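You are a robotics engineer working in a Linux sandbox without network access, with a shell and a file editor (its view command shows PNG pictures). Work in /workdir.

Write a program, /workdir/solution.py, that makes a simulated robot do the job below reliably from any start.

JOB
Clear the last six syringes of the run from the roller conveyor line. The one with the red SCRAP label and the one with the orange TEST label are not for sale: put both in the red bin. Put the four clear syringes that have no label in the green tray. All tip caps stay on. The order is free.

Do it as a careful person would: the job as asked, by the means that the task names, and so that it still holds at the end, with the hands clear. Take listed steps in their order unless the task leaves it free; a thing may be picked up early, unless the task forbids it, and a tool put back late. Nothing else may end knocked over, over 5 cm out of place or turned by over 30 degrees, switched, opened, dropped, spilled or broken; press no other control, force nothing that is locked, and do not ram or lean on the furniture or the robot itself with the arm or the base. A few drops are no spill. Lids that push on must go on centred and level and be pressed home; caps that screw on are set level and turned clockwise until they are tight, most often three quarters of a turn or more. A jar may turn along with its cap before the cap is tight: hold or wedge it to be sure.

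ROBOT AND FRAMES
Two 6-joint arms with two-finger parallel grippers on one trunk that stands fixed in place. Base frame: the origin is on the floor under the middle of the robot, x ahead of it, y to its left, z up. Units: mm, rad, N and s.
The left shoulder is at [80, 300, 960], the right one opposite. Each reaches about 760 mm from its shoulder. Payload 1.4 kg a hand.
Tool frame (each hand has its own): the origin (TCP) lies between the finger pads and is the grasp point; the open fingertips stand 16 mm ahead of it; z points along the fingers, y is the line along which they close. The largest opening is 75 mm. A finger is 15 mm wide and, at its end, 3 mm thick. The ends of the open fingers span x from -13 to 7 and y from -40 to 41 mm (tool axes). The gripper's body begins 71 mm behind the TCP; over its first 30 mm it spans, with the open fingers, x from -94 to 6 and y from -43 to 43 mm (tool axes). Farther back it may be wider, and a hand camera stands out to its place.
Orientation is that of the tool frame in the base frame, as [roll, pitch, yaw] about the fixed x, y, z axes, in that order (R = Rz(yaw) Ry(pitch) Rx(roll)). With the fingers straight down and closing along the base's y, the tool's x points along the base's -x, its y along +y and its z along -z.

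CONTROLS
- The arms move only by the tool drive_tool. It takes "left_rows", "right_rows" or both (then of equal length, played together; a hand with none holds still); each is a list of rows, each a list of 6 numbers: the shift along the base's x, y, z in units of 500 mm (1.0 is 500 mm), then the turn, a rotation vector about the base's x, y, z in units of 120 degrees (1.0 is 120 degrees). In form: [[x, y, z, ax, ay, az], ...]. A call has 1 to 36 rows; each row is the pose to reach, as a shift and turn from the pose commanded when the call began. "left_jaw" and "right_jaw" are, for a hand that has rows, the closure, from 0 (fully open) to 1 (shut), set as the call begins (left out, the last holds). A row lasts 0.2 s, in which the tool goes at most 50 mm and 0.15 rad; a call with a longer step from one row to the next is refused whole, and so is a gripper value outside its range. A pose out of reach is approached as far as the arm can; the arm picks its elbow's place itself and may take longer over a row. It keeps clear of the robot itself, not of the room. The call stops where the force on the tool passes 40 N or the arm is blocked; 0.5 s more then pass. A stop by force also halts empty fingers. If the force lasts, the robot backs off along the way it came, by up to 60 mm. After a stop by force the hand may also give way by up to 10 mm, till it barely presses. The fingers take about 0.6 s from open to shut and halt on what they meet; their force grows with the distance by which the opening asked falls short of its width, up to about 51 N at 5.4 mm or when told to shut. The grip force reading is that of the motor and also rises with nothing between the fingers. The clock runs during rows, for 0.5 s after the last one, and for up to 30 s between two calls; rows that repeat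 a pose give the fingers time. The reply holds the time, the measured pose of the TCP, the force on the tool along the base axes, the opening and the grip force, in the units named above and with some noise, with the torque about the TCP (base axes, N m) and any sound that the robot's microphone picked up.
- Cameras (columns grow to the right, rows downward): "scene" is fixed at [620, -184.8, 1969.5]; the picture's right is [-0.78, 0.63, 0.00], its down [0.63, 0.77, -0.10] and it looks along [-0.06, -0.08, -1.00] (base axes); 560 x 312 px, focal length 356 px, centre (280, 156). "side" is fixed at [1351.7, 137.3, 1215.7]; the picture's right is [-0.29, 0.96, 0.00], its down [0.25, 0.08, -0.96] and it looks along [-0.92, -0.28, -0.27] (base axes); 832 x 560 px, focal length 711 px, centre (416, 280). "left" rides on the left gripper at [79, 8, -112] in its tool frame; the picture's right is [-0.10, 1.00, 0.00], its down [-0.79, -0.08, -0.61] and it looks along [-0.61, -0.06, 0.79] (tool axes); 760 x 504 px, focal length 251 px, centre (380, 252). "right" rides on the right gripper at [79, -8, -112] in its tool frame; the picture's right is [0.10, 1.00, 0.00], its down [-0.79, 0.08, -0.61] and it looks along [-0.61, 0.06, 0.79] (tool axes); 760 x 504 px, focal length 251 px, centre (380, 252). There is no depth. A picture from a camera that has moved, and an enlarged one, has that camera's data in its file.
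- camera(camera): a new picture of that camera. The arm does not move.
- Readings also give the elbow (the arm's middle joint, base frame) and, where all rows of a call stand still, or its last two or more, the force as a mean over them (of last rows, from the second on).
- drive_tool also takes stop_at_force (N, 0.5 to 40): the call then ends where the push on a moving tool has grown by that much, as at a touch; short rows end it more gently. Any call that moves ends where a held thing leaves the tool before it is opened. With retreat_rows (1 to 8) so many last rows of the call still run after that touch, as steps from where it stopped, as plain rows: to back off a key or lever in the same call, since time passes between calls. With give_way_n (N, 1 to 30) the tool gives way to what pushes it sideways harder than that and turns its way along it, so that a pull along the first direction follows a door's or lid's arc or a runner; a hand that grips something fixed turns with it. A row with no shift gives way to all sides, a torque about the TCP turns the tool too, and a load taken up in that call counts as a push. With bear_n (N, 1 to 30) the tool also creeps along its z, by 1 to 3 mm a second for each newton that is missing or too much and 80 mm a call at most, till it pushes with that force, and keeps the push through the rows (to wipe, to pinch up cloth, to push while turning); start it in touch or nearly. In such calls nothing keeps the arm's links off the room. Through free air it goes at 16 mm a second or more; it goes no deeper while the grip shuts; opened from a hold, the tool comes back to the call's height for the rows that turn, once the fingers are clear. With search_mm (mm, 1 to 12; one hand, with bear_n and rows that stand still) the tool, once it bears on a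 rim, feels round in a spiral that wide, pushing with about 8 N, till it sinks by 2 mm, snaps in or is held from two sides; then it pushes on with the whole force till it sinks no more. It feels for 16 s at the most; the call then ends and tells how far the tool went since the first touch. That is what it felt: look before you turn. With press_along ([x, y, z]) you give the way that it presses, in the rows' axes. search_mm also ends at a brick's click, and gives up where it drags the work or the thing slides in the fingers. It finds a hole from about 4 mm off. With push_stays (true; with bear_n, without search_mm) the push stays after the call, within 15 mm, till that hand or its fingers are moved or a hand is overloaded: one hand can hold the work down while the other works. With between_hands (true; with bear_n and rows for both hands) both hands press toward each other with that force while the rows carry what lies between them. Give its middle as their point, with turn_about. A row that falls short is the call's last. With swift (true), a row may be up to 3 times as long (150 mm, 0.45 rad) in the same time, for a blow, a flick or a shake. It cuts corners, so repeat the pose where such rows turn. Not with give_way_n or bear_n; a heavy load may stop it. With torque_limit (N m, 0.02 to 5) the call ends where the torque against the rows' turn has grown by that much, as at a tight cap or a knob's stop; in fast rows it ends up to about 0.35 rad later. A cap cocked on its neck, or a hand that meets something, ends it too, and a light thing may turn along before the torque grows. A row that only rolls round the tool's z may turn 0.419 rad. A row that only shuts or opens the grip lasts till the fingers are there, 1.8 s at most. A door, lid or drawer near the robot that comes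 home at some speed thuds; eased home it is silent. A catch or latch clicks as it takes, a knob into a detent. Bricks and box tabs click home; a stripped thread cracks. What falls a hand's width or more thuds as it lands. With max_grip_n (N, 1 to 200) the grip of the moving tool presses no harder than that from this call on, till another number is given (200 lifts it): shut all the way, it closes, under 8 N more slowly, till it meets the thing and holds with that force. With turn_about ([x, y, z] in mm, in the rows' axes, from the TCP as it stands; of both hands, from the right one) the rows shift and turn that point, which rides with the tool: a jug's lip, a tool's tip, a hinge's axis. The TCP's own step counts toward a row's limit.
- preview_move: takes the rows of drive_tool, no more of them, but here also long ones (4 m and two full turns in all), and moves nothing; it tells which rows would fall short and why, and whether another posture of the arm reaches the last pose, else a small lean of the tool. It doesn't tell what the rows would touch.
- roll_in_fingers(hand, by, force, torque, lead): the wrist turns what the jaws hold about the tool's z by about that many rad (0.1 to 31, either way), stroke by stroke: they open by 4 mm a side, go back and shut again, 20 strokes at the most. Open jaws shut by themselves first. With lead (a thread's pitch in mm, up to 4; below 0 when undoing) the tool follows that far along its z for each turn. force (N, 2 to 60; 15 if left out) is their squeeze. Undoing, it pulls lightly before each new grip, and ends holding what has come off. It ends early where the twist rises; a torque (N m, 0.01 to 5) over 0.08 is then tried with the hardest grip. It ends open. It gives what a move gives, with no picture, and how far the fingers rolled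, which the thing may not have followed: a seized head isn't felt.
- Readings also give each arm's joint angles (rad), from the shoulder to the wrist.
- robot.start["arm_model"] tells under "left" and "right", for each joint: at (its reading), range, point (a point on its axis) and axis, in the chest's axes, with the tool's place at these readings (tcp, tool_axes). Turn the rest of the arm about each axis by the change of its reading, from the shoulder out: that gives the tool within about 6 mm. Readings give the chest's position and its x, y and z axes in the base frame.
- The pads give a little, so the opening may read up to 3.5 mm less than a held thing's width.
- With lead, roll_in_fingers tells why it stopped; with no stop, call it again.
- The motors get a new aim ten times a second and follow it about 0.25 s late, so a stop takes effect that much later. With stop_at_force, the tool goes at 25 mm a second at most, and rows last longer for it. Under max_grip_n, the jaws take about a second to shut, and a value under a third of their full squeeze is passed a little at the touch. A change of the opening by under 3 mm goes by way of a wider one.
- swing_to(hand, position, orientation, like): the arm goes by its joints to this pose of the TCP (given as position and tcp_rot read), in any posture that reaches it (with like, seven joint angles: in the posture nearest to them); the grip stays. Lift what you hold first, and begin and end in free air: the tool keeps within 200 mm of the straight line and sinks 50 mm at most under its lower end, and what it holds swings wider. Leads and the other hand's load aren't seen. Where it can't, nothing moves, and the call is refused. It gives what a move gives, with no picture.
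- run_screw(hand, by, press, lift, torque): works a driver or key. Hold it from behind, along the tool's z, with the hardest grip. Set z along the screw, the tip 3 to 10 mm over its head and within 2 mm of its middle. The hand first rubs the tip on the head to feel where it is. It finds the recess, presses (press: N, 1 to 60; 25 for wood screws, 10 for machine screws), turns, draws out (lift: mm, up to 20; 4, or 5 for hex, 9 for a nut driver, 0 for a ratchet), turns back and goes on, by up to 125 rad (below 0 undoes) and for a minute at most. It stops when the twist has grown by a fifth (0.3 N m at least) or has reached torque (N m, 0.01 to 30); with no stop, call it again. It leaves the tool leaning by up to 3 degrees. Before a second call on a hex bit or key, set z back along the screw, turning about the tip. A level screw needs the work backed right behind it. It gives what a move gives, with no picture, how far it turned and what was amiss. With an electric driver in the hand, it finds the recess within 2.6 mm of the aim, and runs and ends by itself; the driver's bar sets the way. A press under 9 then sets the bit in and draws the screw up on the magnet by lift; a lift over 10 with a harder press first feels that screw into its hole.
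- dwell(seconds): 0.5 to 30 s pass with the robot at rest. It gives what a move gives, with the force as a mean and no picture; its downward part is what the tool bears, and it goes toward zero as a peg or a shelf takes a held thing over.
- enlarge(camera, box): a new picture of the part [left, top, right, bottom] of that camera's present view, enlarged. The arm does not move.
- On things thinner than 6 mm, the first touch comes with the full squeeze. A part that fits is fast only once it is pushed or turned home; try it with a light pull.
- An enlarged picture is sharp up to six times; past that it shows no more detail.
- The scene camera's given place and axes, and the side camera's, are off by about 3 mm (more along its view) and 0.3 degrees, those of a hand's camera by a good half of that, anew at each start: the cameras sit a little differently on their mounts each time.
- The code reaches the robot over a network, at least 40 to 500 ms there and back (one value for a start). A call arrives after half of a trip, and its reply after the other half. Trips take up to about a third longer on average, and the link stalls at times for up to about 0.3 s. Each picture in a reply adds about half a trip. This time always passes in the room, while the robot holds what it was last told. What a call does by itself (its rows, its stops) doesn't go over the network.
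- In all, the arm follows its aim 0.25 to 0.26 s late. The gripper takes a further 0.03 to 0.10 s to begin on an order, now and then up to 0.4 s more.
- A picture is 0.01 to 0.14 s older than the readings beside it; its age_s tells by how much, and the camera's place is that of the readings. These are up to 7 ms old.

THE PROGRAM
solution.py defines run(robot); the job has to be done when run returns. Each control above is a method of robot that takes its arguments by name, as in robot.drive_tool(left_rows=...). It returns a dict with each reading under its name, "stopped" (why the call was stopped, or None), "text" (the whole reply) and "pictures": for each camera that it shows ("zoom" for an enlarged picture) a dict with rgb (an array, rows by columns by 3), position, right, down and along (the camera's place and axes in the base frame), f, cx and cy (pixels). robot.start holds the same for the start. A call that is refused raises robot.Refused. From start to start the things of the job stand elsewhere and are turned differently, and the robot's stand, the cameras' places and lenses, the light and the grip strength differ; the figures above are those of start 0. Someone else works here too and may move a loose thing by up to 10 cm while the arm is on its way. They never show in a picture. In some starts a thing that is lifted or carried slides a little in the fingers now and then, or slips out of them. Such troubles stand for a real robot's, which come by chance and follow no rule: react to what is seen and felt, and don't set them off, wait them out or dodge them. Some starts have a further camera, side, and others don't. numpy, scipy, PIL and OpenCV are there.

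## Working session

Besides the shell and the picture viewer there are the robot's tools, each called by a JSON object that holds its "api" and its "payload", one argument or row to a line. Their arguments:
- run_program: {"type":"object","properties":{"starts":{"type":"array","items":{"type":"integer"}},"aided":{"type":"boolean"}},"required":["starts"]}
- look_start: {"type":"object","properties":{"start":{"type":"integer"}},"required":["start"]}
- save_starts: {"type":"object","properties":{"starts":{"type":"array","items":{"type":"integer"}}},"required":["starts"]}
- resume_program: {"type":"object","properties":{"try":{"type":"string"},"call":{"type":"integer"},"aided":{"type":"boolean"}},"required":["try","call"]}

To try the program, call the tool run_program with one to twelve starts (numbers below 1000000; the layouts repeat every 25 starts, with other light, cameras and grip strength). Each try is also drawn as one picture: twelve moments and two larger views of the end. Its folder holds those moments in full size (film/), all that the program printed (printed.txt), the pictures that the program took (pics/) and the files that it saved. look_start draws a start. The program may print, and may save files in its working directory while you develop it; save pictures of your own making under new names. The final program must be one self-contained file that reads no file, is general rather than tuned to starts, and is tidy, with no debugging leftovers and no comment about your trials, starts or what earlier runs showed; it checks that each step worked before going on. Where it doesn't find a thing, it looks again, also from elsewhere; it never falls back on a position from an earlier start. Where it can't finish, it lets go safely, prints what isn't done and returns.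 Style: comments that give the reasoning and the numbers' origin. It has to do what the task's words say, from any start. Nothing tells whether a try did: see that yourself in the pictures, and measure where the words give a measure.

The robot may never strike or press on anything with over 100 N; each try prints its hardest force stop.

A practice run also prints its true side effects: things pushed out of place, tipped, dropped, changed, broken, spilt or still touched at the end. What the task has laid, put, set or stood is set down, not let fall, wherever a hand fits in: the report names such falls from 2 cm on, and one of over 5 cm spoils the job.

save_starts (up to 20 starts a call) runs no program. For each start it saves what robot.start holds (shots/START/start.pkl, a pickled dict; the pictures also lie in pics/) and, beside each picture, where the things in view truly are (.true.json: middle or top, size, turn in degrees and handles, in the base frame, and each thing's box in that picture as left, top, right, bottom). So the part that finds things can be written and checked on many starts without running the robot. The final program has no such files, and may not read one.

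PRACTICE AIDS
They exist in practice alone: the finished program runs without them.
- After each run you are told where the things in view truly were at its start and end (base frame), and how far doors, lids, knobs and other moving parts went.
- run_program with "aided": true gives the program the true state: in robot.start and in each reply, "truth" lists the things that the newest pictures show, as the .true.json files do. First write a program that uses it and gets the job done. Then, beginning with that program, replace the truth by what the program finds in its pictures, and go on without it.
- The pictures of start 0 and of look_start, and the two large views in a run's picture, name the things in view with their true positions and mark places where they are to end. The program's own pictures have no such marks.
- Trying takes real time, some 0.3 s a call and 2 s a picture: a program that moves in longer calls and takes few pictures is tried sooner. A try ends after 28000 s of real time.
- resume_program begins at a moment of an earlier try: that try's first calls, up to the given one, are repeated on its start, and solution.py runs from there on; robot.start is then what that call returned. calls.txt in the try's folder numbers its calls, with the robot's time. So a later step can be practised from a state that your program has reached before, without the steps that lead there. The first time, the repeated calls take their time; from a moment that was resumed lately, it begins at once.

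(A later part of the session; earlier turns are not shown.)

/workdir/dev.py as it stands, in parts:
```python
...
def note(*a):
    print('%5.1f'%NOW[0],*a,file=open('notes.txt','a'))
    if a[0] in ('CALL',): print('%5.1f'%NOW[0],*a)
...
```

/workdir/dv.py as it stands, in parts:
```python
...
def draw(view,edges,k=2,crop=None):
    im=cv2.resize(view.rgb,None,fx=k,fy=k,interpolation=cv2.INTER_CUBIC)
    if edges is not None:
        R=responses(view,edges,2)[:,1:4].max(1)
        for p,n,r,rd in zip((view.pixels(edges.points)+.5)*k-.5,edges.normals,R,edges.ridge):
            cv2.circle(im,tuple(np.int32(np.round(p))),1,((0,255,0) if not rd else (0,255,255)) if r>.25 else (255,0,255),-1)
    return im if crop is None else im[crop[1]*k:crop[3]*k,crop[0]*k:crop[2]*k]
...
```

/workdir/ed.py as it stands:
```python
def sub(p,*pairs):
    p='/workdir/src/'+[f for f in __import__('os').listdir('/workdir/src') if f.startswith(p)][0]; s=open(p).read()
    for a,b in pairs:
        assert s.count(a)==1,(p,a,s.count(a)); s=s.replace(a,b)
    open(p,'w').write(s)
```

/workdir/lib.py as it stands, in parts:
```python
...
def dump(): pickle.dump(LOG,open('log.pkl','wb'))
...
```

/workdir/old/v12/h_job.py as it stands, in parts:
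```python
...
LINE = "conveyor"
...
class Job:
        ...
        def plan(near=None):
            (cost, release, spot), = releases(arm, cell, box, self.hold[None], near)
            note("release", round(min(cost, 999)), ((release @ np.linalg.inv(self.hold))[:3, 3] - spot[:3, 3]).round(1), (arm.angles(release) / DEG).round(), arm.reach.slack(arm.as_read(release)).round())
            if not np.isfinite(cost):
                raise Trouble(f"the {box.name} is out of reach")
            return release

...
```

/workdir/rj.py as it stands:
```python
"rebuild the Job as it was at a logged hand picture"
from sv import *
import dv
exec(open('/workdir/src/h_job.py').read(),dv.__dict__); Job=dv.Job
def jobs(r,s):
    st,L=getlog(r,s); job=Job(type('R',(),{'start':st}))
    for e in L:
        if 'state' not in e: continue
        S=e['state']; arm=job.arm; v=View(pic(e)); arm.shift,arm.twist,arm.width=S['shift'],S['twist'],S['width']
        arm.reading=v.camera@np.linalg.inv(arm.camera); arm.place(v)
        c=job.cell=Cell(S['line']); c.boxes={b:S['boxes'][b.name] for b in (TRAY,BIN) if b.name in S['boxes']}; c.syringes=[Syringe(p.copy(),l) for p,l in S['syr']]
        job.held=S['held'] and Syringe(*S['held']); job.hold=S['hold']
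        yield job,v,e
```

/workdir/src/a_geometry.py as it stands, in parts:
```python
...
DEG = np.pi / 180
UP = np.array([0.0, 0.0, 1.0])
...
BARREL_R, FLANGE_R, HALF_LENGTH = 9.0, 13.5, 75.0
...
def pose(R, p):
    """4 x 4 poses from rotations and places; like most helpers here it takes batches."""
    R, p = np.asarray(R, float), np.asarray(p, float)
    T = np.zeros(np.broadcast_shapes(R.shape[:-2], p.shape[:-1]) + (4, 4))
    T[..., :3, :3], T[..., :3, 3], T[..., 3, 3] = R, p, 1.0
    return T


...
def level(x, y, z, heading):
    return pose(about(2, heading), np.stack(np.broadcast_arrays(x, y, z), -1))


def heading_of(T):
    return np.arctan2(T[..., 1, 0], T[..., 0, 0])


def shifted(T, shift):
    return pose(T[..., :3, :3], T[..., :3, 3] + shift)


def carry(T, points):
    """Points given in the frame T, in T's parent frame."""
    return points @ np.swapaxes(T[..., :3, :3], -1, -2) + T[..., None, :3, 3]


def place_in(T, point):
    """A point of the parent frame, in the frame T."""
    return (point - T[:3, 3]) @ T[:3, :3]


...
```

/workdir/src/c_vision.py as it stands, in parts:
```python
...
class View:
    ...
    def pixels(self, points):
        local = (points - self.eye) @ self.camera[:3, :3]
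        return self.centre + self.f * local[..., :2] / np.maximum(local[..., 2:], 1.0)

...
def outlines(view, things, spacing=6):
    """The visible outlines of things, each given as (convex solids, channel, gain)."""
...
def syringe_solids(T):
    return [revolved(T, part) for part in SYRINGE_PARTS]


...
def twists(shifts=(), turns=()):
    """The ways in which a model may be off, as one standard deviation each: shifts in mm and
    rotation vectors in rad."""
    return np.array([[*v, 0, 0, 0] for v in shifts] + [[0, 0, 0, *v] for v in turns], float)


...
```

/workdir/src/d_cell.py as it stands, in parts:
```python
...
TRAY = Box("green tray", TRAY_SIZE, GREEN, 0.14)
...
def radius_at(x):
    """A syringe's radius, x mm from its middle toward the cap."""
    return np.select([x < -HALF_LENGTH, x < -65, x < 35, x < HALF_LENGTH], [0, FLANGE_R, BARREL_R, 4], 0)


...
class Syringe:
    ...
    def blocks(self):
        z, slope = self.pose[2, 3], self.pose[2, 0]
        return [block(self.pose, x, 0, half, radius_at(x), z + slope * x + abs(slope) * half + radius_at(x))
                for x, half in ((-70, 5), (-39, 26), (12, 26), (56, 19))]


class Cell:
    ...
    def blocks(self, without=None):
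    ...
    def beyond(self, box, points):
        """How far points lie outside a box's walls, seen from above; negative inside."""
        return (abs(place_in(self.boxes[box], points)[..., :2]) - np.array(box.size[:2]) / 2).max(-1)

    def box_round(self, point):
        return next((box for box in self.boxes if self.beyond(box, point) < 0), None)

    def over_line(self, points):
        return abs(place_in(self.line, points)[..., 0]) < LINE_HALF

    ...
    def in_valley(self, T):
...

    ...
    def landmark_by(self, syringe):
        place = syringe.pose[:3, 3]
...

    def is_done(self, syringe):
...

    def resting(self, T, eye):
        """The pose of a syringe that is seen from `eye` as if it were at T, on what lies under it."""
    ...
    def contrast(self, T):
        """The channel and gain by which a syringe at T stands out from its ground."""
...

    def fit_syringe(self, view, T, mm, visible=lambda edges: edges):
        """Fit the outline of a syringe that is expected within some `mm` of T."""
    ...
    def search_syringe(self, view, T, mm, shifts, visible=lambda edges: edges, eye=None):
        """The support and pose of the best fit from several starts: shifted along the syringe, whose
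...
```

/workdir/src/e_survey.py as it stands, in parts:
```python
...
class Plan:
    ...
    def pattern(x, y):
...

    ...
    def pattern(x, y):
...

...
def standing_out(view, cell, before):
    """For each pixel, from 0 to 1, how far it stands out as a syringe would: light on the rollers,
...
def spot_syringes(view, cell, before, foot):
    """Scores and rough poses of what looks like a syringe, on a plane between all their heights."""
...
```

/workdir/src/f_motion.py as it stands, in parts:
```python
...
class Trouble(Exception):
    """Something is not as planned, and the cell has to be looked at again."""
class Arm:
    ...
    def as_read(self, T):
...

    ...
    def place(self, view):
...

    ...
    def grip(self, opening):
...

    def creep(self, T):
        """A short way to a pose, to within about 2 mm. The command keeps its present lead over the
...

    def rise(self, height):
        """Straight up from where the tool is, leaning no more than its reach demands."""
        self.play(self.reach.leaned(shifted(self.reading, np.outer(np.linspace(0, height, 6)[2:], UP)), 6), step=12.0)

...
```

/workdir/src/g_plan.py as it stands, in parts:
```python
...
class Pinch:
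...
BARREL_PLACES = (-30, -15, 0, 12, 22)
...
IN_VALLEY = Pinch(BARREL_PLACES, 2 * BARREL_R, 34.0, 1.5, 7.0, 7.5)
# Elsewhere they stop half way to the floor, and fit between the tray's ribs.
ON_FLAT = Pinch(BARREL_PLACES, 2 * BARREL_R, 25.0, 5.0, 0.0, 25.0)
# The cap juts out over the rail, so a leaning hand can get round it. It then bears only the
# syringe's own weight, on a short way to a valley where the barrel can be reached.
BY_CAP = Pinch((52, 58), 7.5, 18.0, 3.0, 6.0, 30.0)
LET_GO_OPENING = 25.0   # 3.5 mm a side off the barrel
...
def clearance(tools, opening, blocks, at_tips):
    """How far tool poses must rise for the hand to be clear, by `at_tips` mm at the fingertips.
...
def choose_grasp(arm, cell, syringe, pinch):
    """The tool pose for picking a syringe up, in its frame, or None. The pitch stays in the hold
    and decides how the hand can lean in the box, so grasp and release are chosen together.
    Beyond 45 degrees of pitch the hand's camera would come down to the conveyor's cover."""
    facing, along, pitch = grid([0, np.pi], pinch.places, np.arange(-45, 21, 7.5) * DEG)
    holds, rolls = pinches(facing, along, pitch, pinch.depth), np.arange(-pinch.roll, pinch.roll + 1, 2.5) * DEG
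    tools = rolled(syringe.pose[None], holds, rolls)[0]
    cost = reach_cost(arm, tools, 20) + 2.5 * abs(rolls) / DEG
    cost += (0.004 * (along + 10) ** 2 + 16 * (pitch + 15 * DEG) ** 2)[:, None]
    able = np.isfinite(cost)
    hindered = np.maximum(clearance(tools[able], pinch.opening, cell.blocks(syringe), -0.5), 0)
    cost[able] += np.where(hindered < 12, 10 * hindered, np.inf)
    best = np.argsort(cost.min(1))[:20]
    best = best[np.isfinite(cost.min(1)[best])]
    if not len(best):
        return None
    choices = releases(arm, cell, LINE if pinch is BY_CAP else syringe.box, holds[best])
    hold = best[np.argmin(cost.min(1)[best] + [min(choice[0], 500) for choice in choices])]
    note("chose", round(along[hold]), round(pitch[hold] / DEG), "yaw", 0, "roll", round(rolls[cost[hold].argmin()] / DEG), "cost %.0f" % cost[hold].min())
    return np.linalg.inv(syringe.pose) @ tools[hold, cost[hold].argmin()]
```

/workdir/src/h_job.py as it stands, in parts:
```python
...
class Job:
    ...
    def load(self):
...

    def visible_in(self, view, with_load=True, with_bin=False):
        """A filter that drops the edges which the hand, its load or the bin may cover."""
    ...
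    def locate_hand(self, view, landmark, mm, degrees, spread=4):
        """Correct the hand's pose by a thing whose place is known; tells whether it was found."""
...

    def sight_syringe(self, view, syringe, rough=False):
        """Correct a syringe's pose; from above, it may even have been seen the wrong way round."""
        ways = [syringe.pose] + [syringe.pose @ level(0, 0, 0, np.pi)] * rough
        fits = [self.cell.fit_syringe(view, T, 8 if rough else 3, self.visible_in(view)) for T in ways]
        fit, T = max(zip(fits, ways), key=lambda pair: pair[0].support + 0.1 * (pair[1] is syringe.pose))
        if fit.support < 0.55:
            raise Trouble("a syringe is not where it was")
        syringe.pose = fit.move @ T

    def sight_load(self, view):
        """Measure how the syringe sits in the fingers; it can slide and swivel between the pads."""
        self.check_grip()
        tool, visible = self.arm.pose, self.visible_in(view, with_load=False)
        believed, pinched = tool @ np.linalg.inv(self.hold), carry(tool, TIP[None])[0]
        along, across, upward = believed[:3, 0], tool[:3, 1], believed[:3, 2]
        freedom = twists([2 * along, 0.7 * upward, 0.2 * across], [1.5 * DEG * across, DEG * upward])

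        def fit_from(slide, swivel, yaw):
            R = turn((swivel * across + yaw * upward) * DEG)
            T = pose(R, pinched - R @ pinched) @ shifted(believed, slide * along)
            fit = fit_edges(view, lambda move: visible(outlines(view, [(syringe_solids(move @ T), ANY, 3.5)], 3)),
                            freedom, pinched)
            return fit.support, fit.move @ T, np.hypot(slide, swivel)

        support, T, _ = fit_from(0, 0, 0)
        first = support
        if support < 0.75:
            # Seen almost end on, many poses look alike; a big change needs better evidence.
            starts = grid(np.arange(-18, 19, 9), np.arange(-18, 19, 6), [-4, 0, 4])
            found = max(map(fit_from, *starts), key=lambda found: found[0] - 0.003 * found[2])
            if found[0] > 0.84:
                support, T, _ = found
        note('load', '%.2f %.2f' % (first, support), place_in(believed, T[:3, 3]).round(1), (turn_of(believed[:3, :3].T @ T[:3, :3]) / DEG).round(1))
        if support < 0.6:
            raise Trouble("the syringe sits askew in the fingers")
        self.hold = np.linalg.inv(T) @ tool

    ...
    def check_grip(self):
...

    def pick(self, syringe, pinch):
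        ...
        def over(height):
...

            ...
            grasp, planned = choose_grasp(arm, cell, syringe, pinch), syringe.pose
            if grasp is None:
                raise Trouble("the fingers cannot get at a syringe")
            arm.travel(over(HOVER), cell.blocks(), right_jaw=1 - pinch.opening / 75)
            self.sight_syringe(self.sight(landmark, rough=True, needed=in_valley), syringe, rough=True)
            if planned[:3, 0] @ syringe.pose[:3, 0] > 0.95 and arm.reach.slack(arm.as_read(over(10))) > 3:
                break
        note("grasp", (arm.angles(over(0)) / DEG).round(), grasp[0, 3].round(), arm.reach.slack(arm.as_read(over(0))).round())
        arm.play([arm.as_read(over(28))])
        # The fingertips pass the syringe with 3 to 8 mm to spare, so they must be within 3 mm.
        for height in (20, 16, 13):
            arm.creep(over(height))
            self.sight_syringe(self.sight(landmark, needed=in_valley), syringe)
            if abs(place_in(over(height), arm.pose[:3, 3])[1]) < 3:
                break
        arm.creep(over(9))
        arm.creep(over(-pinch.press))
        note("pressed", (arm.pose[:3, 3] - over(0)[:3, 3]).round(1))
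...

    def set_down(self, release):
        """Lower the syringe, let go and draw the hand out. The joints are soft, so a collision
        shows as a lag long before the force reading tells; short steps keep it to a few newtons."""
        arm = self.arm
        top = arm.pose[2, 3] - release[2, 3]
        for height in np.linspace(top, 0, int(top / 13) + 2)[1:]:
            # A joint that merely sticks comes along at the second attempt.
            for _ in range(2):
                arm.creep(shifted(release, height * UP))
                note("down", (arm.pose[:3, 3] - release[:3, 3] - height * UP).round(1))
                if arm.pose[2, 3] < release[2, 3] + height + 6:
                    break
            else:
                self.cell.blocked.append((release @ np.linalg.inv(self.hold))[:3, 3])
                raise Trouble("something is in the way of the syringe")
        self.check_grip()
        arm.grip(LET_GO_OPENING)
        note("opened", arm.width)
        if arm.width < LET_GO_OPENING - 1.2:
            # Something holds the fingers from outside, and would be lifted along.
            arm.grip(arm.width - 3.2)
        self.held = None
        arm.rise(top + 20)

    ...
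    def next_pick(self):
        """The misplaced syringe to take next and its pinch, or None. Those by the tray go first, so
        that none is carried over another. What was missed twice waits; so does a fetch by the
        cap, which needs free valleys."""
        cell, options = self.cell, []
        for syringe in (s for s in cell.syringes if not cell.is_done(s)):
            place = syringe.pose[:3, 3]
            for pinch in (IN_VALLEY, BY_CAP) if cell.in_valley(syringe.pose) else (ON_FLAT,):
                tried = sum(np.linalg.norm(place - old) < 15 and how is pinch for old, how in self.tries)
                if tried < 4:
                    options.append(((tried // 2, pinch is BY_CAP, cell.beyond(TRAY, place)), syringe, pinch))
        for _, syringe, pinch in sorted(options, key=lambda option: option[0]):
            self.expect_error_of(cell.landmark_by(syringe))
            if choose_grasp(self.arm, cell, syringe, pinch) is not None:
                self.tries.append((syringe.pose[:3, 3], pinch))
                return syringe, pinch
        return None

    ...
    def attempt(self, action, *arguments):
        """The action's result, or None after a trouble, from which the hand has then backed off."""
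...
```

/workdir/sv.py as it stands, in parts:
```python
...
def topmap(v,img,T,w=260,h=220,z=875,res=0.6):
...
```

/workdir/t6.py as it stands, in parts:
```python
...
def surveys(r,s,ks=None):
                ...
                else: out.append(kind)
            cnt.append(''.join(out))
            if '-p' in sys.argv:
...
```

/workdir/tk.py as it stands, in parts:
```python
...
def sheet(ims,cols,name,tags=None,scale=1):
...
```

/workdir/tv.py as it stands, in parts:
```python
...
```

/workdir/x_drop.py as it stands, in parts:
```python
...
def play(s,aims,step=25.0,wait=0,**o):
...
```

```bash
cd /workdir; cat > /tmp/e.py <<'E'
from ed import sub
sub('d',("""        found = []
        for shift, flip in itertools.product(shifts, (0, np.pi)):
            start = self.resting(T @ level(shift, 0, 0, flip), view.eye if eye is None else eye)
            fit = self.fit_syringe(view, start, mm, visible)
            found.append((fit.support + fit.weakest / 4 + 0.1 * self.in_valley(start), fit.support, fit.move @ start))
        return max(found, key=lambda entry: entry[0])[1:]
""","""        best = 0, 0, T
        for shift in shifts:
            for flip in (0, np.pi):
                start = self.resting(T @ level(shift, 0, 0, flip), eye)
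                fit = self.fit_syringe(view, start, 7, visible)
                merit = fit.support + fit.weakest / 4 + 0.1 * self.in_valley(start)
                if merit > best[0]:
                    best = merit, fit.support, fit.move @ start
            if best[0] > 1.05:
                break
        return best[1:]
"""),("def search_syringe(self, view, T, mm, shifts, visible=lambda edges: edges, eye=None):","def search_syringe(self, view, T, eye, shifts, visible=lambda edges: edges):"))
sub('e',("cell.search_syringe(view, rough, 7, [-32, -16, 0, 16, 32])","cell.search_syringe(view, rough, view.eye, [0, -16, 16, -32, 32])"))
E
python /tmp/e.py; cat > t7.py <<'E'
"hand fits of loose syringes in logged drop tests, from the new survey's pose"
from t6 import *
from rj import jobs
import os
def cases(r,s):
    f='/tmp/surv_%d_%d.pkl'%(r,s)
    if not os.path.exists(f) or '-n' in sys.argv: pickle.dump([(e['n'],c.line,[(y.pose,y.labelled) for y in c.syringes],e.get('truth')) for k,v,c,e,b in surveys(r,s,list(range(20)))],open(f,'wb'))
    S=pickle.load(open(f,'rb')); done=set()
    for job,v,e in jobs(r,s):
        if job.held or not job.cell.complete or e['state']['width']>40 or e['n']>S[-1][0]+25: continue
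        n,line,syr,truth=[x for x in S if x[0]<e['n']][-1]; c=job.cell; c.line=line; c.syringes=[Syringe(p.copy(),l) for p,l in syr]
        y=min(c.syringes,key=lambda y:np.linalg.norm(y.pose[:3,3]-job.arm.pose[:3,3]))
        if c.in_valley(y.pose) or c.is_done(y) or np.linalg.norm((y.pose[:3,3]-job.arm.pose[:3,3])[:2])>50: continue
        first=n not in done; done.add(n)
        tr=min((np.array(t['centre']) for t in truth if t['name'].endswith('syringe')),key=lambda q:np.linalg.norm(q-y.pose[:3,3]))
        yield job,v,e,y,tr,first
def err(T,tr):
    d=tr-carry(T,np.array([[-9.5,0,0]]))[0]; return np.r_[d@T[:3,0],d@T[:3,1],d[2]].round().astype(int)
if __name__=='__main__':
    ims=[];tags=[]
    for a in [a for a in sys.argv[1:] if a[0]!='-']:
        r,s=map(int,a.split(':'))
        for job,v,e,y,tr,first in cases(r,s):
            if not first: continue
            c=job.cell; ok=job.locate_hand(v,c.landmark_by(y),7,3); vis=job.visible_in(v)
            sup,T=c.search_syringe(v,y.pose,y.pose[:3,3]+1e4*UP,[0,-12,12],vis)
            print(s,e['n'],ok,'h%.0f'%(job.arm.pose[2,3]-y.pose[2,3]),'prior',err(y.pose,tr),'fit %.2f'%sup,err(T,tr),'tilt %.0f>%.0f'%(y.pose[2,0]/DEG,T[2,0]/DEG),'flip' if T[:3,0]@y.pose[:3,0]<0 else '')
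            ch,g=c.contrast(T); ims.append(draw(v,vis(outlines(v,[(syringe_solids(T),ch,g)],3)),2,(280,0,480,270))); tags.append('%d %d %.2f'%(s,e['n'],sup))
    sheet(ims[:15],5,'a',tags,scale=0.75)
E
(timeout 570 python t7.py 16:25 > /tmp/o1.txt 2>&1 & timeout 570 python t7.py 16:2 16:9 > /tmp/o2.txt 2>&1; wait); cat /tmp/o1.txt /tmp/o2.txt
```

```text
25 67 True h61 prior [-3 -1 -4] fit 0.95 [-6 -1 -2] tilt -5>-4 
25 91 True h69 prior [-3  2 -1] fit 0.85 [-4  1 -1] tilt -2>-4 
25 110 True h65 prior [-3  2 -1] fit 0.83 [-4  1 -1] tilt -2>-4 
25 134 True h40 prior [-1  4  1] fit 0.89 [0 5 5] tilt -6>1 
25 147 True h42 prior [-1  4  1] fit 0.94 [-1  5  4] tilt -6>1 
25 215 True h104 prior [ 2 12 13] fit 0.76 [ 34 -11  13] tilt -3>-3 flip
25 302 True h69 prior [-3  2  0] fit 0.82 [-6  1  0] tilt -2>-4 
25 423 True h33 prior [ 1  4 -1] fit 0.92 [-2  5  2] tilt -5>0 
2 74 True h63 prior [12  3 -4] fit 0.86 [ 2  2 -2] tilt -3>-5 
2 94 True h60 prior [12  3 -4] fit 0.89 [ 3  2 -2] tilt -3>-5 
2 202 True h64 prior [12  3 -4] fit 0.85 [ 3  2 -2] tilt -3>-4 
2 364 True h66 prior [12  3 -4] fit 0.85 [ 3  3 -2] tilt -3>-4 
2 390 True h61 prior [12  3 -4] fit 0.86 [ 2  2 -2] tilt -3>-5 
9 39 True h62 prior [ 0 -3  0] fit 0.99 [-3 -2  0] tilt 0>6 
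9 241 True h56 prior [3 1 0] fit 0.96 [ 3 -4 -1] tilt 0>-1 
9 297 True h47 prior [ 0 -4 -4] fit 0.87 [-3 -2 -6] tilt 29>29 
9 314 True h50 prior [ 0 -4 -3] fit 0.88 [-2 -2 -5] tilt 29>29 
9 331 True h53 prior [ 3 -4  3] fit 0.91 [ 1 -4 -1] tilt 29>33 
9 348 True h54 prior [ 3 -3  0] fit 0.99 [ 2 -4 -1] tilt 26>27 
9 389 True h60 prior [-2  3 -1] fit 1.00 [1 3 1] tilt -3>-3 
9 403 True h59 prior [-2  3 -1] fit 1.00 [7 3 1] tilt -3>-3 
9 417 True h61 prior [-2  3 -1] fit 0.89 [ 5  4 -2] tilt -3>-3 
9 431 True h60 prior [-3  3 -1] fit 0.88 [ 5  4 -1] tilt -3>-3 
9 445 True h59 prior [-3  3 -1] fit 1.00 [0 3 1] tilt -3>-3 
```

View /workdir/view/a.png

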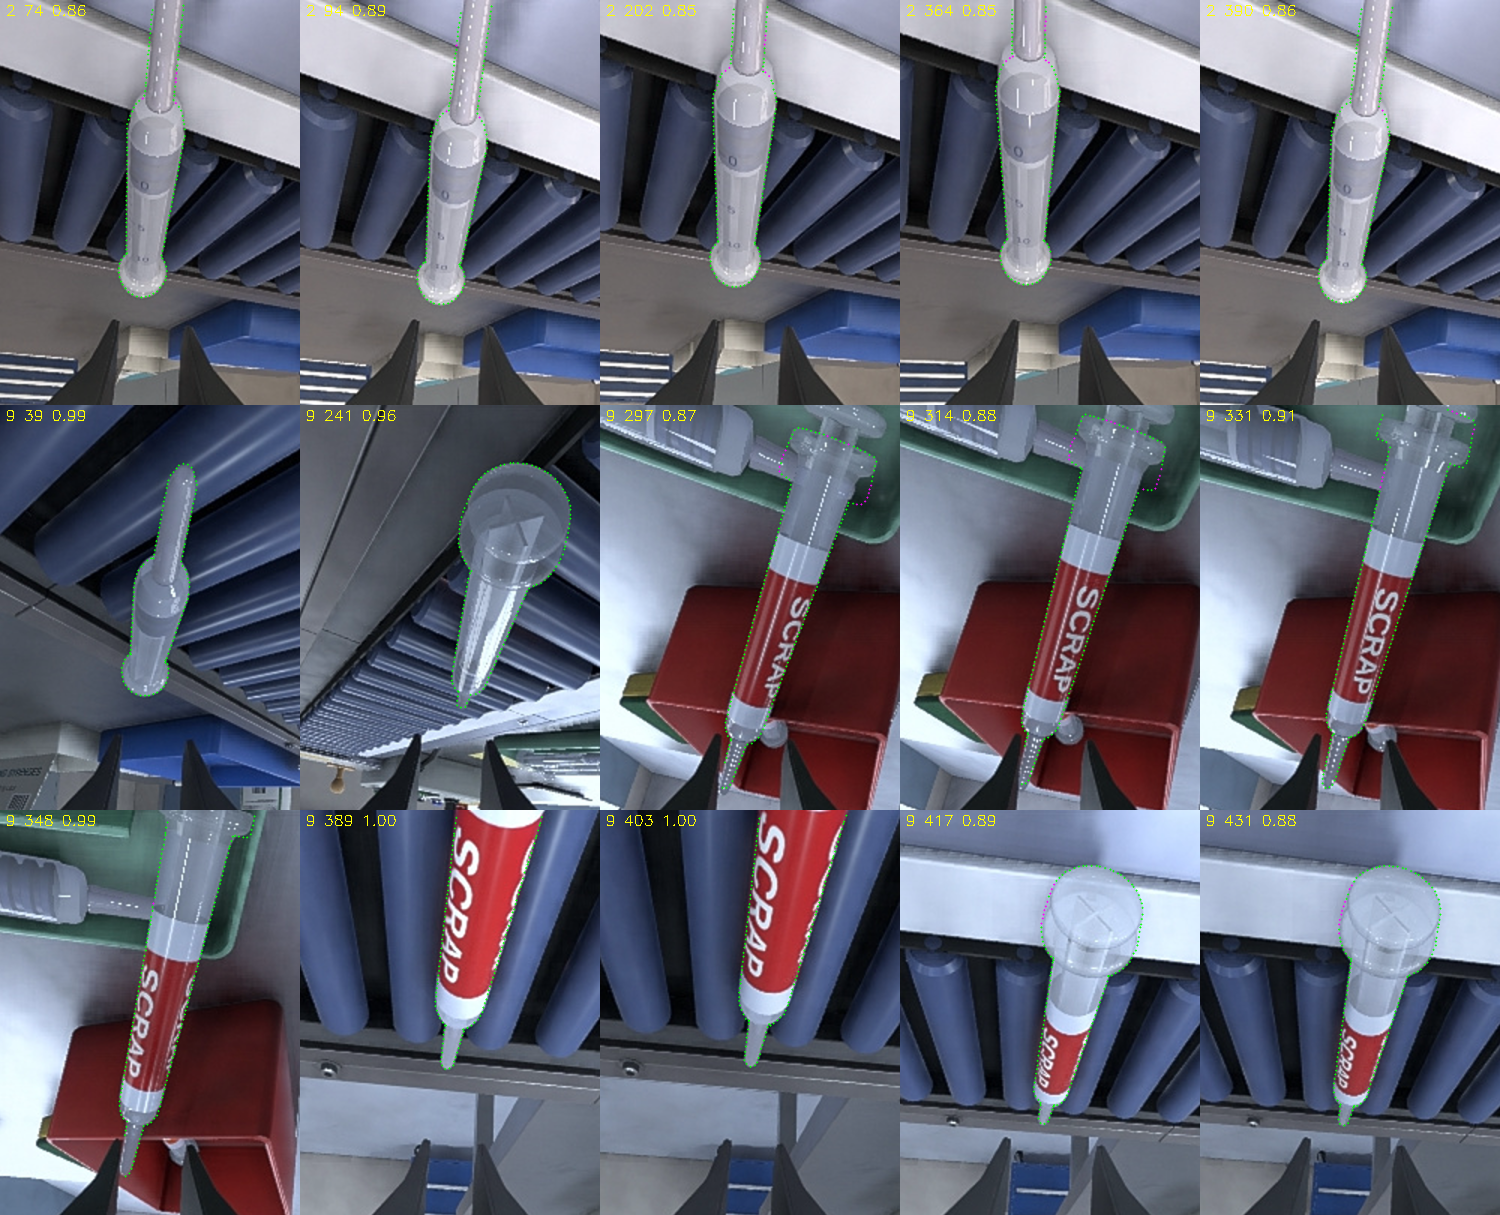

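```bash
cd /workdir; cat > /tmp/e.py <<'E'
from ed import sub
sub('g',("""# Elsewhere they stop half way to the floor, and fit between the tray's ribs.
ON_FLAT = Pinch(BARREL_PLACES, 2 * BARREL_R, 25.0, 5.0, 0.0, 25.0)
""","""# Elsewhere they stop half way to the ground; in the tray they must fit between the ribs.
LOOSE = Pinch(BARREL_PLACES, 2 * BARREL_R, 34.0, 4.0, 2.0, 15.0)
IN_TRAY = Pinch(BARREL_PLACES, 2 * BARREL_R, 25.0, 4.0, 2.0, 15.0)
"""),
("""    hindered = np.maximum(clearance(tools[able], pinch.opening, cell.blocks(syringe), -0.5), 0)
""","""    # The conveyor may be touched, but the boxes would be pushed away.
    margin = -0.5 if cell.over_line(syringe.pose[:3, 3]) else 2.5
    hindered = np.maximum(clearance(tools[able], pinch.opening, cell.blocks(syringe), margin), 0)
"""))
sub('f',("""    def rise(self, height):""","""    def lower(self, T):
        \"\"\"Down to a pose; tells whether it got there. The joints are soft, so a collision shows
        as a lag long before the force reading tells; short steps keep it to a few newtons.\"\"\"
        top = self.pose[2, 3] - T[2, 3]
        for height in np.linspace(top, 0, int(abs(top) / 13) + 2)[1:]:
            # A joint that merely sticks comes along at the second attempt.
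            for _ in range(2):
                self.creep(shifted(T, height * UP))
                note("down", (self.pose[:3, 3] - T[:3, 3] - height * UP).round(1))
                if self.pose[2, 3] < T[2, 3] + height + 6:
                    break
            else:
                return False
        return True

    def rise(self, height):"""))
s=open('src/h_job.py').read(); i=s.index('    def sight_syringe'); j=s.index('    def sight_load')
s=s[:i]+'''    def sight_syringe(self, view, syringe, rough=False):
        """Correct a syringe's pose; from above, it may even have been seen the wrong way round."""
        cell, visible = self.cell, self.visible_in(view)
        if rough:
            support, T = cell.search_syringe(view, syringe.pose, syringe.pose[:3, 3] + 1e4 * UP, [0, -12, 12], visible)
        else:
            fit = cell.fit_syringe(view, syringe.pose, 3, visible)
            support, T = fit.support, fit.move @ syringe.pose
        if support < 0.55:
            raise Trouble("a syringe is not where it was")
        syringe.pose = T

'''+s[j:]
i=s.index('    def set_down'); j=s.index('        self.check_grip()\n        arm.grip(LET_GO_OPENING)')
s=s[:i]+'''    def set_down(self, release):
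        """Lower the syringe, let go and draw the hand out."""
        arm = self.arm
        top = arm.pose[2, 3] - release[2, 3]
        if not arm.lower(release):
            self.cell.blocked.append((release @ np.linalg.inv(self.hold))[:3, 3])
            raise Trouble("something is in the way of the syringe")
'''+s[j:]
open('src/h_job.py','w').write(s)
sub('h',("""        arm.play([arm.as_read(over(28))])
""","""        if cell.is_done(syringe):
            raise Trouble("a syringe is in its place after all")
        if in_valley:
            arm.play([arm.as_read(over(28))])
        elif not arm.lower(over(28)):
            raise Trouble("something is in the way of the hand")
"""),
("""        freedom = twists([2 * along, 0.7 * upward, 0.2 * across], [1.5 * DEG * across, DEG * upward])
""","""        # Fingertips that stood on the rollers hold the barrel at a well-known depth.
        depth = 0.7 if self.pinch is IN_VALLEY else 2.0
        freedom = twists([2 * along, depth * upward, 0.2 * across], [1.5 * DEG * across, DEG * upward])
"""),
("""        \"\"\"The misplaced syringe to take next and its pinch, or None. Those by the tray go first, so
        that none is carried over another. What was missed twice waits; so does a fetch by the
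        cap, which needs free valleys.\"\"\"""","""        \"\"\"The misplaced syringe to take next and its pinch, or None. Loose ones go first, from the
        top; then those by the tray, so that none is carried over another. What was missed twice
        waits; so does a fetch by the cap, which needs free valleys.\"\"\""""),
("""            for pinch in (IN_VALLEY, BY_CAP) if cell.in_valley(syringe.pose) else (ON_FLAT,):
""","""            if cell.in_valley(syringe.pose):
                ways, rank = (IN_VALLEY, BY_CAP), cell.beyond(TRAY, place)
            else:
                ways, rank = (IN_TRAY if cell.box_round(place) is TRAY else LOOSE,), -place[2]
            for pinch in ways:
"""),
("pinch is BY_CAP, cell.beyond(TRAY, place)), syringe","pinch is BY_CAP, rank), syringe"))
E
python /tmp/e.py; cat > t8.py <<'E'
"rough search on normal picks: does the valley pose win?"
from rj import *
rows=[]
for r,ss in ((15,(100,113,51,52,53,54)),(17,(55,56,57,58,59,60,61,62,64,65,66,67))):
    for s in ss:
        last=-9
        for job,v,e in jobs(r,s):
            if job.held or not job.cell.complete or e['state']['width']>40 or not job.cell.syringes: continue
            c=job.cell; y=min(c.syringes,key=lambda y:np.linalg.norm(y.pose[:3,3]-job.arm.pose[:3,3]))
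            if not c.in_valley(y.pose) or job.arm.pose[2,3]-y.pose[2,3]<40: continue
            if c.line[:3,0]@y.pose[:3,0]<0: c.line=c.line@level(0,0,0,np.pi)
            job.locate_hand(v,LINE,7,3); vis=job.visible_in(v); m=[]
            for flip in (0,np.pi):
                st=c.resting(y.pose@level(0,0,0,flip),y.pose[:3,3]+1e4*UP); f=c.fit_syringe(v,st,7,vis); m+=[f.support,f.support+f.weakest/4+.1*c.in_valley(st)]
            rows.append((s,e['state']['fit'],place_in(c.line,y.pose[:3,3])[0],*m))
rows=np.array(rows); print(len(rows)); np.set_printoptions(suppress=True,precision=2)
print(np.percentile(rows[:,2:],[0,5,50,95,100],axis=0)); print(rows[np.argsort(rows[:,4]-rows[:,6])[:8]])
E
timeout 570 python t8.py
```

```text
115
[[-17.53   0.72   0.88   0.33   0.35]
 [ -0.68   0.74   0.91   0.43   0.46]
 [  4.69   0.79   0.99   0.56   0.6 ]
 [  9.14   0.95   1.28   0.68   0.76]
 [  9.4    1.     1.35   0.74   0.82]]
[[ 67.    21.     3.41   0.78   0.93   0.69   0.8 ]
 [ 64.     1.     8.59   0.75   0.93   0.66   0.76]
 [ 62.    21.     3.98   0.79   0.96   0.68   0.78]
 [113.    17.     2.72   0.79   0.94   0.63   0.72]
 [ 54.    38.     5.6    0.78   0.94   0.63   0.72]
 [ 58.    53.     4.8    0.78   0.95   0.63   0.72]
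 [ 55.    11.     8.16   0.76   0.92   0.59   0.67]
 [ 66.    21.     3.34   0.78   0.96   0.59   0.71]]
```

```bash
cd /workdir; (timeout 570 python t6.py 17:55 17:56 17:57 17:58 17:59 17:60 15:100 15:113 16:1:0,1 > /tmp/o1.txt 2>&1 & timeout 570 python t6.py 17:61 17:62 17:64 17:65 17:66 17:67 15:51 15:52 15:53 15:54 > /tmp/o2.txt 2>&1; wait); cat /tmp/o1.txt /tmp/o2.txt
```

```text
17:55 VVVVVV DVVVVV DVVVVD DDVVVD DDDVVD DDDDVD DDDDDD 30s
17:56 VVVVVV VVVVVD DVVVVD DDVVVD DDDVVD DDDDVD DDDDDD 32s
17:57 VVVVVV VVVVVD DVVVVD DDVVVD DDDVVD DDDDVD DDDDDD 31s
17:58 VVVVVV DVVVVV DVVVVD DDVVVD DDDVVD DDDDVD DDDDDDo 38s
17:59 VVVVVV DVVVVV DVVVVD DDVVVD DDDVVD DDDDVD DDDDDD 29s
17:60 VVVVVV VVVVVD VVVVVD VVVVVD DVVVVD DDVVVD DDDVVD DDDDVD DDDDDD 62s
15:100 VVVVVV VVVVVV VVDVVV VDVDVV DVDVVD DVDDVD DDDVDD VDDDDD DDDDDD 39s
15:113 VVVVVV VVVVVD DVVVVD DDVVVD DDDVVD DDDVDD DDDVDD DDDDDD 36s
16:1:0,1 VVVVVV VVVVVV 7s
17:61 VVVVVV VVVVVD DVVVVD DDVVVD DDDVVD DDDDVD DDDDDD 27s
17:62 VVVVVV DVVVVV DVVVVD DDVVVD DDDVVD DDDDVD DDDDDD 30s
17:64 VVVVVV VDVVVV DVDVVV DDVDVV DDDVVD DDDDVD DDDDDD DDDDDD DDDDDD 38s
17:65 VVVVVV DVVVVV DVVVVD DDVVDV DDDVDV DDDDDVo DDDDDD DDDDDD DDDDDDo DDDDDDo DDDDDD DDDDDD DDDDDDo 58s
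17:66 VVVVVV VVVVVD DVVVVD DDVVVD DDVVVD DDDVVD DDDDVD DDDDDD 48s
17:67 VVVVVV VVVVVD DVVVVD DDVVVD DDDVVD DDDDVD DDDDDD 28s
15:51 VVVVVV VVVVVD DVVVVD DDVVVD DDDVVD DDDDVD DDDDDD 30s
15:52 VVVVVV VVVVVD DVVVVD DDVVVD DDDVVD DDDDVD DDDDDD 35s
15:53 VVVVVV VVVVVD DVVVVDo DDVVVDo DDDVVDo DDDDVDo DDDDDDo 26s
15:54 VVVVVV DVVVVV VDVVVV DVVVVD DDVVVD DDDVVD DDDDVD DDDDD DDDDD 28s
```

```bash
cd /workdir; timeout 550 python t6.py 17:58:6 17:65:5,8 15:53:2 15:54:7 -v | cut -c1-110; cat > t4.py <<'E'
from t6 import *
ims=[]
for a in sys.argv[1:]:
    r,s,k=map(int,a.split(':')); *_,(k,v,c,e,before)=surveys(r,s,[k]); T=level(450,-380,0,0)
    g=lambda im:cv2.cvtColor(np.uint8(np.clip(im,0,1)*255),cv2.COLOR_GRAY2RGB); o=dict(w=840,h=760,z=885,res=2.0)
    im=v.rgb.copy()
    for y in c.syringes:
        for p in v.pixels(outlines(v,[(syringe_solids(y.pose),0,1)],2).points): cv2.circle(im,tuple(np.int32(np.round(p))),1,(255,255,0) if not c.is_done(y) else (0,0,255),-1)
    ims+=[topmap(v,before.rgb,T,**o),topmap(v,im,T,**o),g(topmap(v,standing_out(v,c,before),T,**o))]
sheet(ims,3,'a')
E
python t4.py 17:58:6 17:65:8 15:53:2 15:54:7
```

```text
6
   (array([ 611., -347.,  874.]), -163, '0.83 0.93 L0.00')
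   (array([ 597., -280.,  880.]), -161, '0.81 0.89 L0.00')
   (array([ 607., -311.,  874.]), -162, '0.81 0.93 L0.00')
   (array([ 201., -547.,  890.]), 90, '0.74 0.89 L0.77')
   (array([ 264., -551.,  890.]), 90, '0.68 0.90 L0.00')
   (array([ 637., -135.,  875.]), -180, '0.57 0.89 L0.92')
   (array([ 650., -294.,  887.]), -155, '0.31 0.30 L0.00')
   (array([ 788., -621.,  871.]), -1, '0.30 0.73 L0.00')
   (array([ 661., -244.,  935.]), 107, '0.29 0.54 L0.00')
   (array([ 647., -248.,  930.]), 35, '0.28 0.64 L0.00')
   (array([ 628., -326.,  885.]), -12, '0.28 0.24 L0.00')
   (array([ 617., -293.,  887.]), -8, '0.27 0.22 L0.00')
17:58:6 DDDVVD 6s
5
   (array([ 568., -319.,  874.]), -165, '0.79 0.94 L0.00')
   (array([ 575., -352.,  874.]), -165, '0.78 0.96 L0.00')
   (array([ 559., -289.,  874.]), -166, '0.78 0.95 L0.00')
   (array([ 583., -384.,  874.]), -166, '0.76 0.96 L0.00')
   (array([ 574., -128.,  873.]), 175, '0.64 0.86 L0.61')
   (array([ 150., -547.,  890.]), 90, '0.63 0.89 L0.76')
   (array([ 621., -256.,  928.]), -71, '0.36 0.73 L0.00')
   (array([ 630., -369.,  887.]), 6, '0.31 0.31 L0.00')
   (array([ 567., -282.,  887.]), 3, '0.30 0.32 L0.00')
   (array([ 546., -358.,  885.]), -78, '0.29 0.26 L0.00')
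   (array([ 576., -313.,  884.]), 4, '0.29 0.36 L0.00')
   (array([ 591., -375.,  885.]), 27, '0.29 0.37 L0.00')
8
   (array([ 568., -319.,  874.]), -166, '0.79 0.95 L0.00')
   (array([ 575., -352.,  874.]), -165, '0.78 0.95 L0.00')
   (array([ 559., -289.,  874.]), -166, '0.77 0.94 L0.00')
   (array([ 583., -384.,  874.]), -166, '0.76 0.96 L0.00')
   (array([ 574., -128.,  873.]), 175, '0.64 0.86 L0.62')
   (array([ 570., -180.,  874.]), 174, '0.58 0.90 L0.64')
   (array([ 621., -257.,  928.]), 107, '0.36 0.74 L0.00')
   (array([ 580., -363.,  884.]), 175, '0.31 0.26 L0.00')
   (array([ 573., -281.,  886.]), 5, '0.31 0.32 L0.00')
   (array([ 617., -334.,  886.]), -154, '0.30 0.33 L0.00')
   (array([ 546., -359.,  885.]), -79, '0.30 0.24 L0.00')
   (array([ 600., -323.,  885.]), 136, '0.29 0.27 L0.00')
17:65:5,8 DDDDDVo DDDDDDo 8s
2
   (array([ 204., -551.,  892.]), 90, '0.76 0.96 L0.69')
   (array([ 331., -557.,  890.]), 90, '0.71 0.90 L0.00')
   (array([ 268., -557.,  890.]), 90, '0.70 0.91 L0.00')
   (array([ 394., -557.,  890.]), 90, '0.68 0.90 L0.00')
   (array([ 521., -557.,  890.]), 90, '0.67 0.90 L0.00')
   (array([ 617., -154.,  874.]), -176, '0.55 0.86 L0.80')
15:53:2 VVVVVD 4s
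7
   (array([ 625., -325.,  873.]), 158, '0.81 0.95 L0.00')
   (array([ 613., -358.,  874.]), 159, '0.81 0.95 L0.00')
   (array([ 206., -555.,  890.]), 90, '0.75 0.92 L0.61')
   (array([ 270., -558.,  890.]), 90, '0.69 0.91 L0.00')
   (array([ 333., -559.,  890.]), 90, '0.68 0.89 L0.00')
   (array([ 704., -163.,  874.]), 161, '0.56 0.92 L0.98')
   (array([ 683., -341.,  886.]), 170, '0.27 0.27 L0.00')
   (array([ 642., -352.,  885.]), -49, '0.27 0.21 L0.00')
15:54:7 DDVVVD 4s
```

View /workdir/view/a.png

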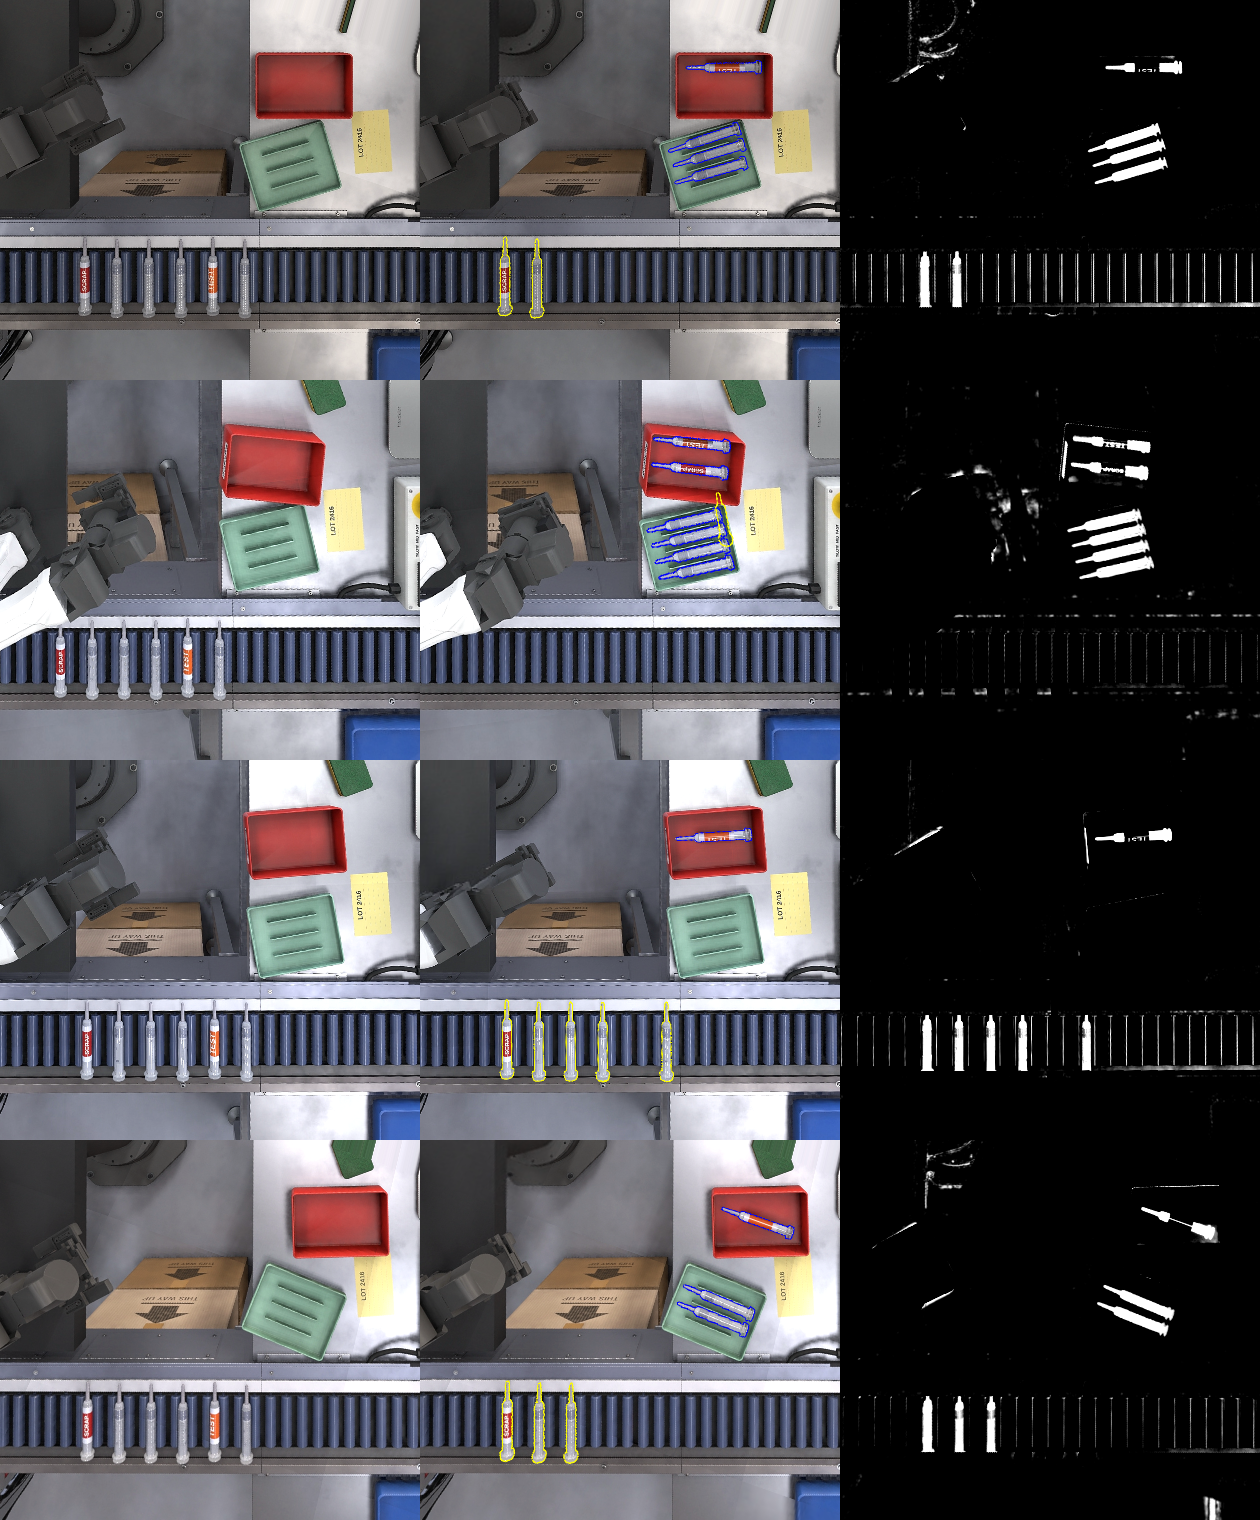

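```bash
cd /workdir; cat > /tmp/e.py <<'E'
from ed import sub
sub('e',("""        yield best, T
        # Matches that lie along this one are the same syringe again; one across it may be another.
        x, y = abs(place_in(T, plan.points)[..., :2]).transpose(2, 0, 1)
        for score, across in zip(scores, abs(np.sin(headings - heading_of(T)))):
            if across < np.sin(28 * DEG):
                score[(x < 130) & (y < 14 + 50 * across)] = 0
""","""        # Each pixel counts for one syringe only, or a row of flanges would pass for a further one.
        x, y, _ = place_in(T, plan.points).transpose(2, 0, 1)
        weights = pattern(x, y)
        yield min(best, np.sum(weights * image) / np.sum(weights > 0)), T
        image[(abs(x) < HALF_LENGTH + 3) & (abs(y) < radius_at(0.95 * x) + 2)] = 0
        # Matches that lie along this one are the same syringe again; one across it may be another.
        for score, across in zip(scores, abs(np.sin(headings - heading_of(T)))):
            if across < np.sin(28 * DEG):
                score[(abs(x) < 130) & (abs(y) < 14 + 50 * across)] = 0
"""),("""    for score, rough in spot_syringes(view, cell, before, foot):
""","""    for score, rough in spot_syringes(view, cell, before, foot):
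        if score < 0.25:
            continue
"""))
E
python /tmp/e.py; sed -i "s/cnt.append(''.join(out))/cnt.append('%d:'%k+''.join(out))/" t6.py; (timeout 570 python t6.py 17:58 17:65 15:53 15:54 > /tmp/o1.txt 2>&1 & timeout 570 python t6.py 16:2:1,2,5,8,9 16:9:1,4,8,10,13,15 16:25:2,5,9,10,14,15,17,22 > /tmp/o2.txt 2>&1; wait); cat /tmp/o1.txt /tmp/o2.txt
```

```text
17:58 0:VVVVVV 1:DVVVVV 2:DVVVVD 5:DDVVVD 6:DDDVVD 7:DDDDVD 8:DDDDDDo 27s
17:65 0:VVVVVV 1:DVVVVV 2:DVVVVD 3:DDVVDV 4:DDDVDV 5:DDDDDV 6:DDDDDD 7:DDDDDD 8:DDDDDD 9:DDDDDD 10:DDDDDD 11:DDDDDD 12:DDDDDD 34s
15:53 0:VVVVVV 2:VVVVVD 3:DVVVVDo 4:DDVVVDo 5:DDDVVDo 6:DDDDVDo 7:DDDDDDo 21s
15:54 0:VVVVVV 1:DVVVVV 5:VDVVVV 6:DVVVVD 7:DDVVVD 8:DDDVVD 9:DDDDVD 10:DDDDD 11:DDDDD 20s
16:2:1,2,5,8,9 1:VVVVVD 2:VVVo[12  3 -4]VD 5:DVVVo[12  3 -4]D 8:DDDVo[12  3 -4]D 9:DDDo[12  3 -4]o[5 2 3]D 20s
16:9:1,4,8,10,13,15 1:o[ 0 -3  0]VVVVV 4:VDVVVD 8:DDDo[3 1 0]VD 10:DDDDo[ 0 -4 -4]D 13:DDDDo[ 3 -3  0]D 15:DDDDo[-2  3 -1]D 22s
16:25:2,5,9,10,14,15,17,22 2:DVVo[-3 -1 -4]VV 5:DVVV[-10   1   0]Vo[-1  4  1] 9:D[3 7 3]DVVo[ 2 12 13]o[-1  4  1] 10:DDVVo[-1  4  1] 14:DDVo[-3  2  0]o[4 4 1] 15:DD[0 4 9]DVo[ 1  4 -1] 17:D[3 6 3]DD[1 5 9]D[3 6 1]o[ 1  4 -1] 22:DD[-1  5  9]DD[3 6 1]o[ 1  4 -1] 28s
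```

```bash
cd /workdir; timeout 550 python t6.py 17:58:8 15:53:3 15:54:10 16:25:5 -v | cut -c1-110; python t4.py 17:58:8 15:53:3 15:54:10
```

```text
8
   (array([ 611., -347.,  874.]), -163, '0.83 0.94 L0.00')
   (array([ 624., -377.,  874.]), -163, '0.81 0.91 L0.00')
   (array([ 597., -281.,  874.]), -161, '0.81 0.90 L0.00')
   (array([ 607., -311.,  874.]), -162, '0.80 0.94 L0.00')
   (array([ 637., -135.,  875.]), -180, '0.56 0.89 L0.92')
   (array([ 638., -171.,  875.]), 167, '0.55 0.89 L0.73')
   (array([ 788., -621.,  871.]), -1, '0.32 0.74 L0.00')
17:58:8 8:DDDDDDo 5s
3
   (array([ 624., -366.,  874.]), -169, '0.86 0.93 L0.00')
   (array([ 204., -551.,  892.]), 90, '0.76 0.96 L0.68')
   (array([ 331., -557.,  890.]), 90, '0.71 0.90 L0.00')
   (array([ 268., -557.,  890.]), 90, '0.70 0.91 L0.00')
   (array([ 394., -557.,  890.]), 90, '0.68 0.90 L0.00')
   (array([ 617., -154.,  875.]), -176, '0.55 0.88 L0.81')
   (array([ 605., -272.,  871.]), 6, '0.54 0.61 L0.00')
15:53:3 3:DVVVVDo 5s
10
   (array([ 625., -325.,  873.]), 157, '0.81 0.93 L0.00')
   (array([ 602., -389.,  873.]), 158, '0.81 0.93 L0.00')
   (array([ 639., -300.,  874.]), 158, '0.80 0.93 L0.00')
   (array([ 613., -357.,  874.]), 159, '0.78 0.93 L0.00')
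   (array([ 701., -170.,  874.]), 159, '0.56 0.91 L0.99')
   (array([ 715., -115.,  874.]), 179, '0.35 0.42 L0.96')
15:54:10 10:DDDDD 5s
5
   (array([679., -60., 874.]), -154, '0.86 0.93 L0.00')
   (array([ 714., -347.,  890.]), 135, '0.76 0.88 L0.73')
   (array([ 533., -526.,  893.]), 135, '0.76 0.96 L0.60')
   (array([ 576., -480.,  890.]), 135, '0.74 0.82 L0.00')
   (array([ 761., -305.,  893.]), 135, '0.69 0.97 L0.00')
   (array([ 697., -157.,  890.]), 173, '0.48 0.97 L0.00')
16:25:5 5:DVVV[-10   1   0]Vo[-1  4  1] 4s
```

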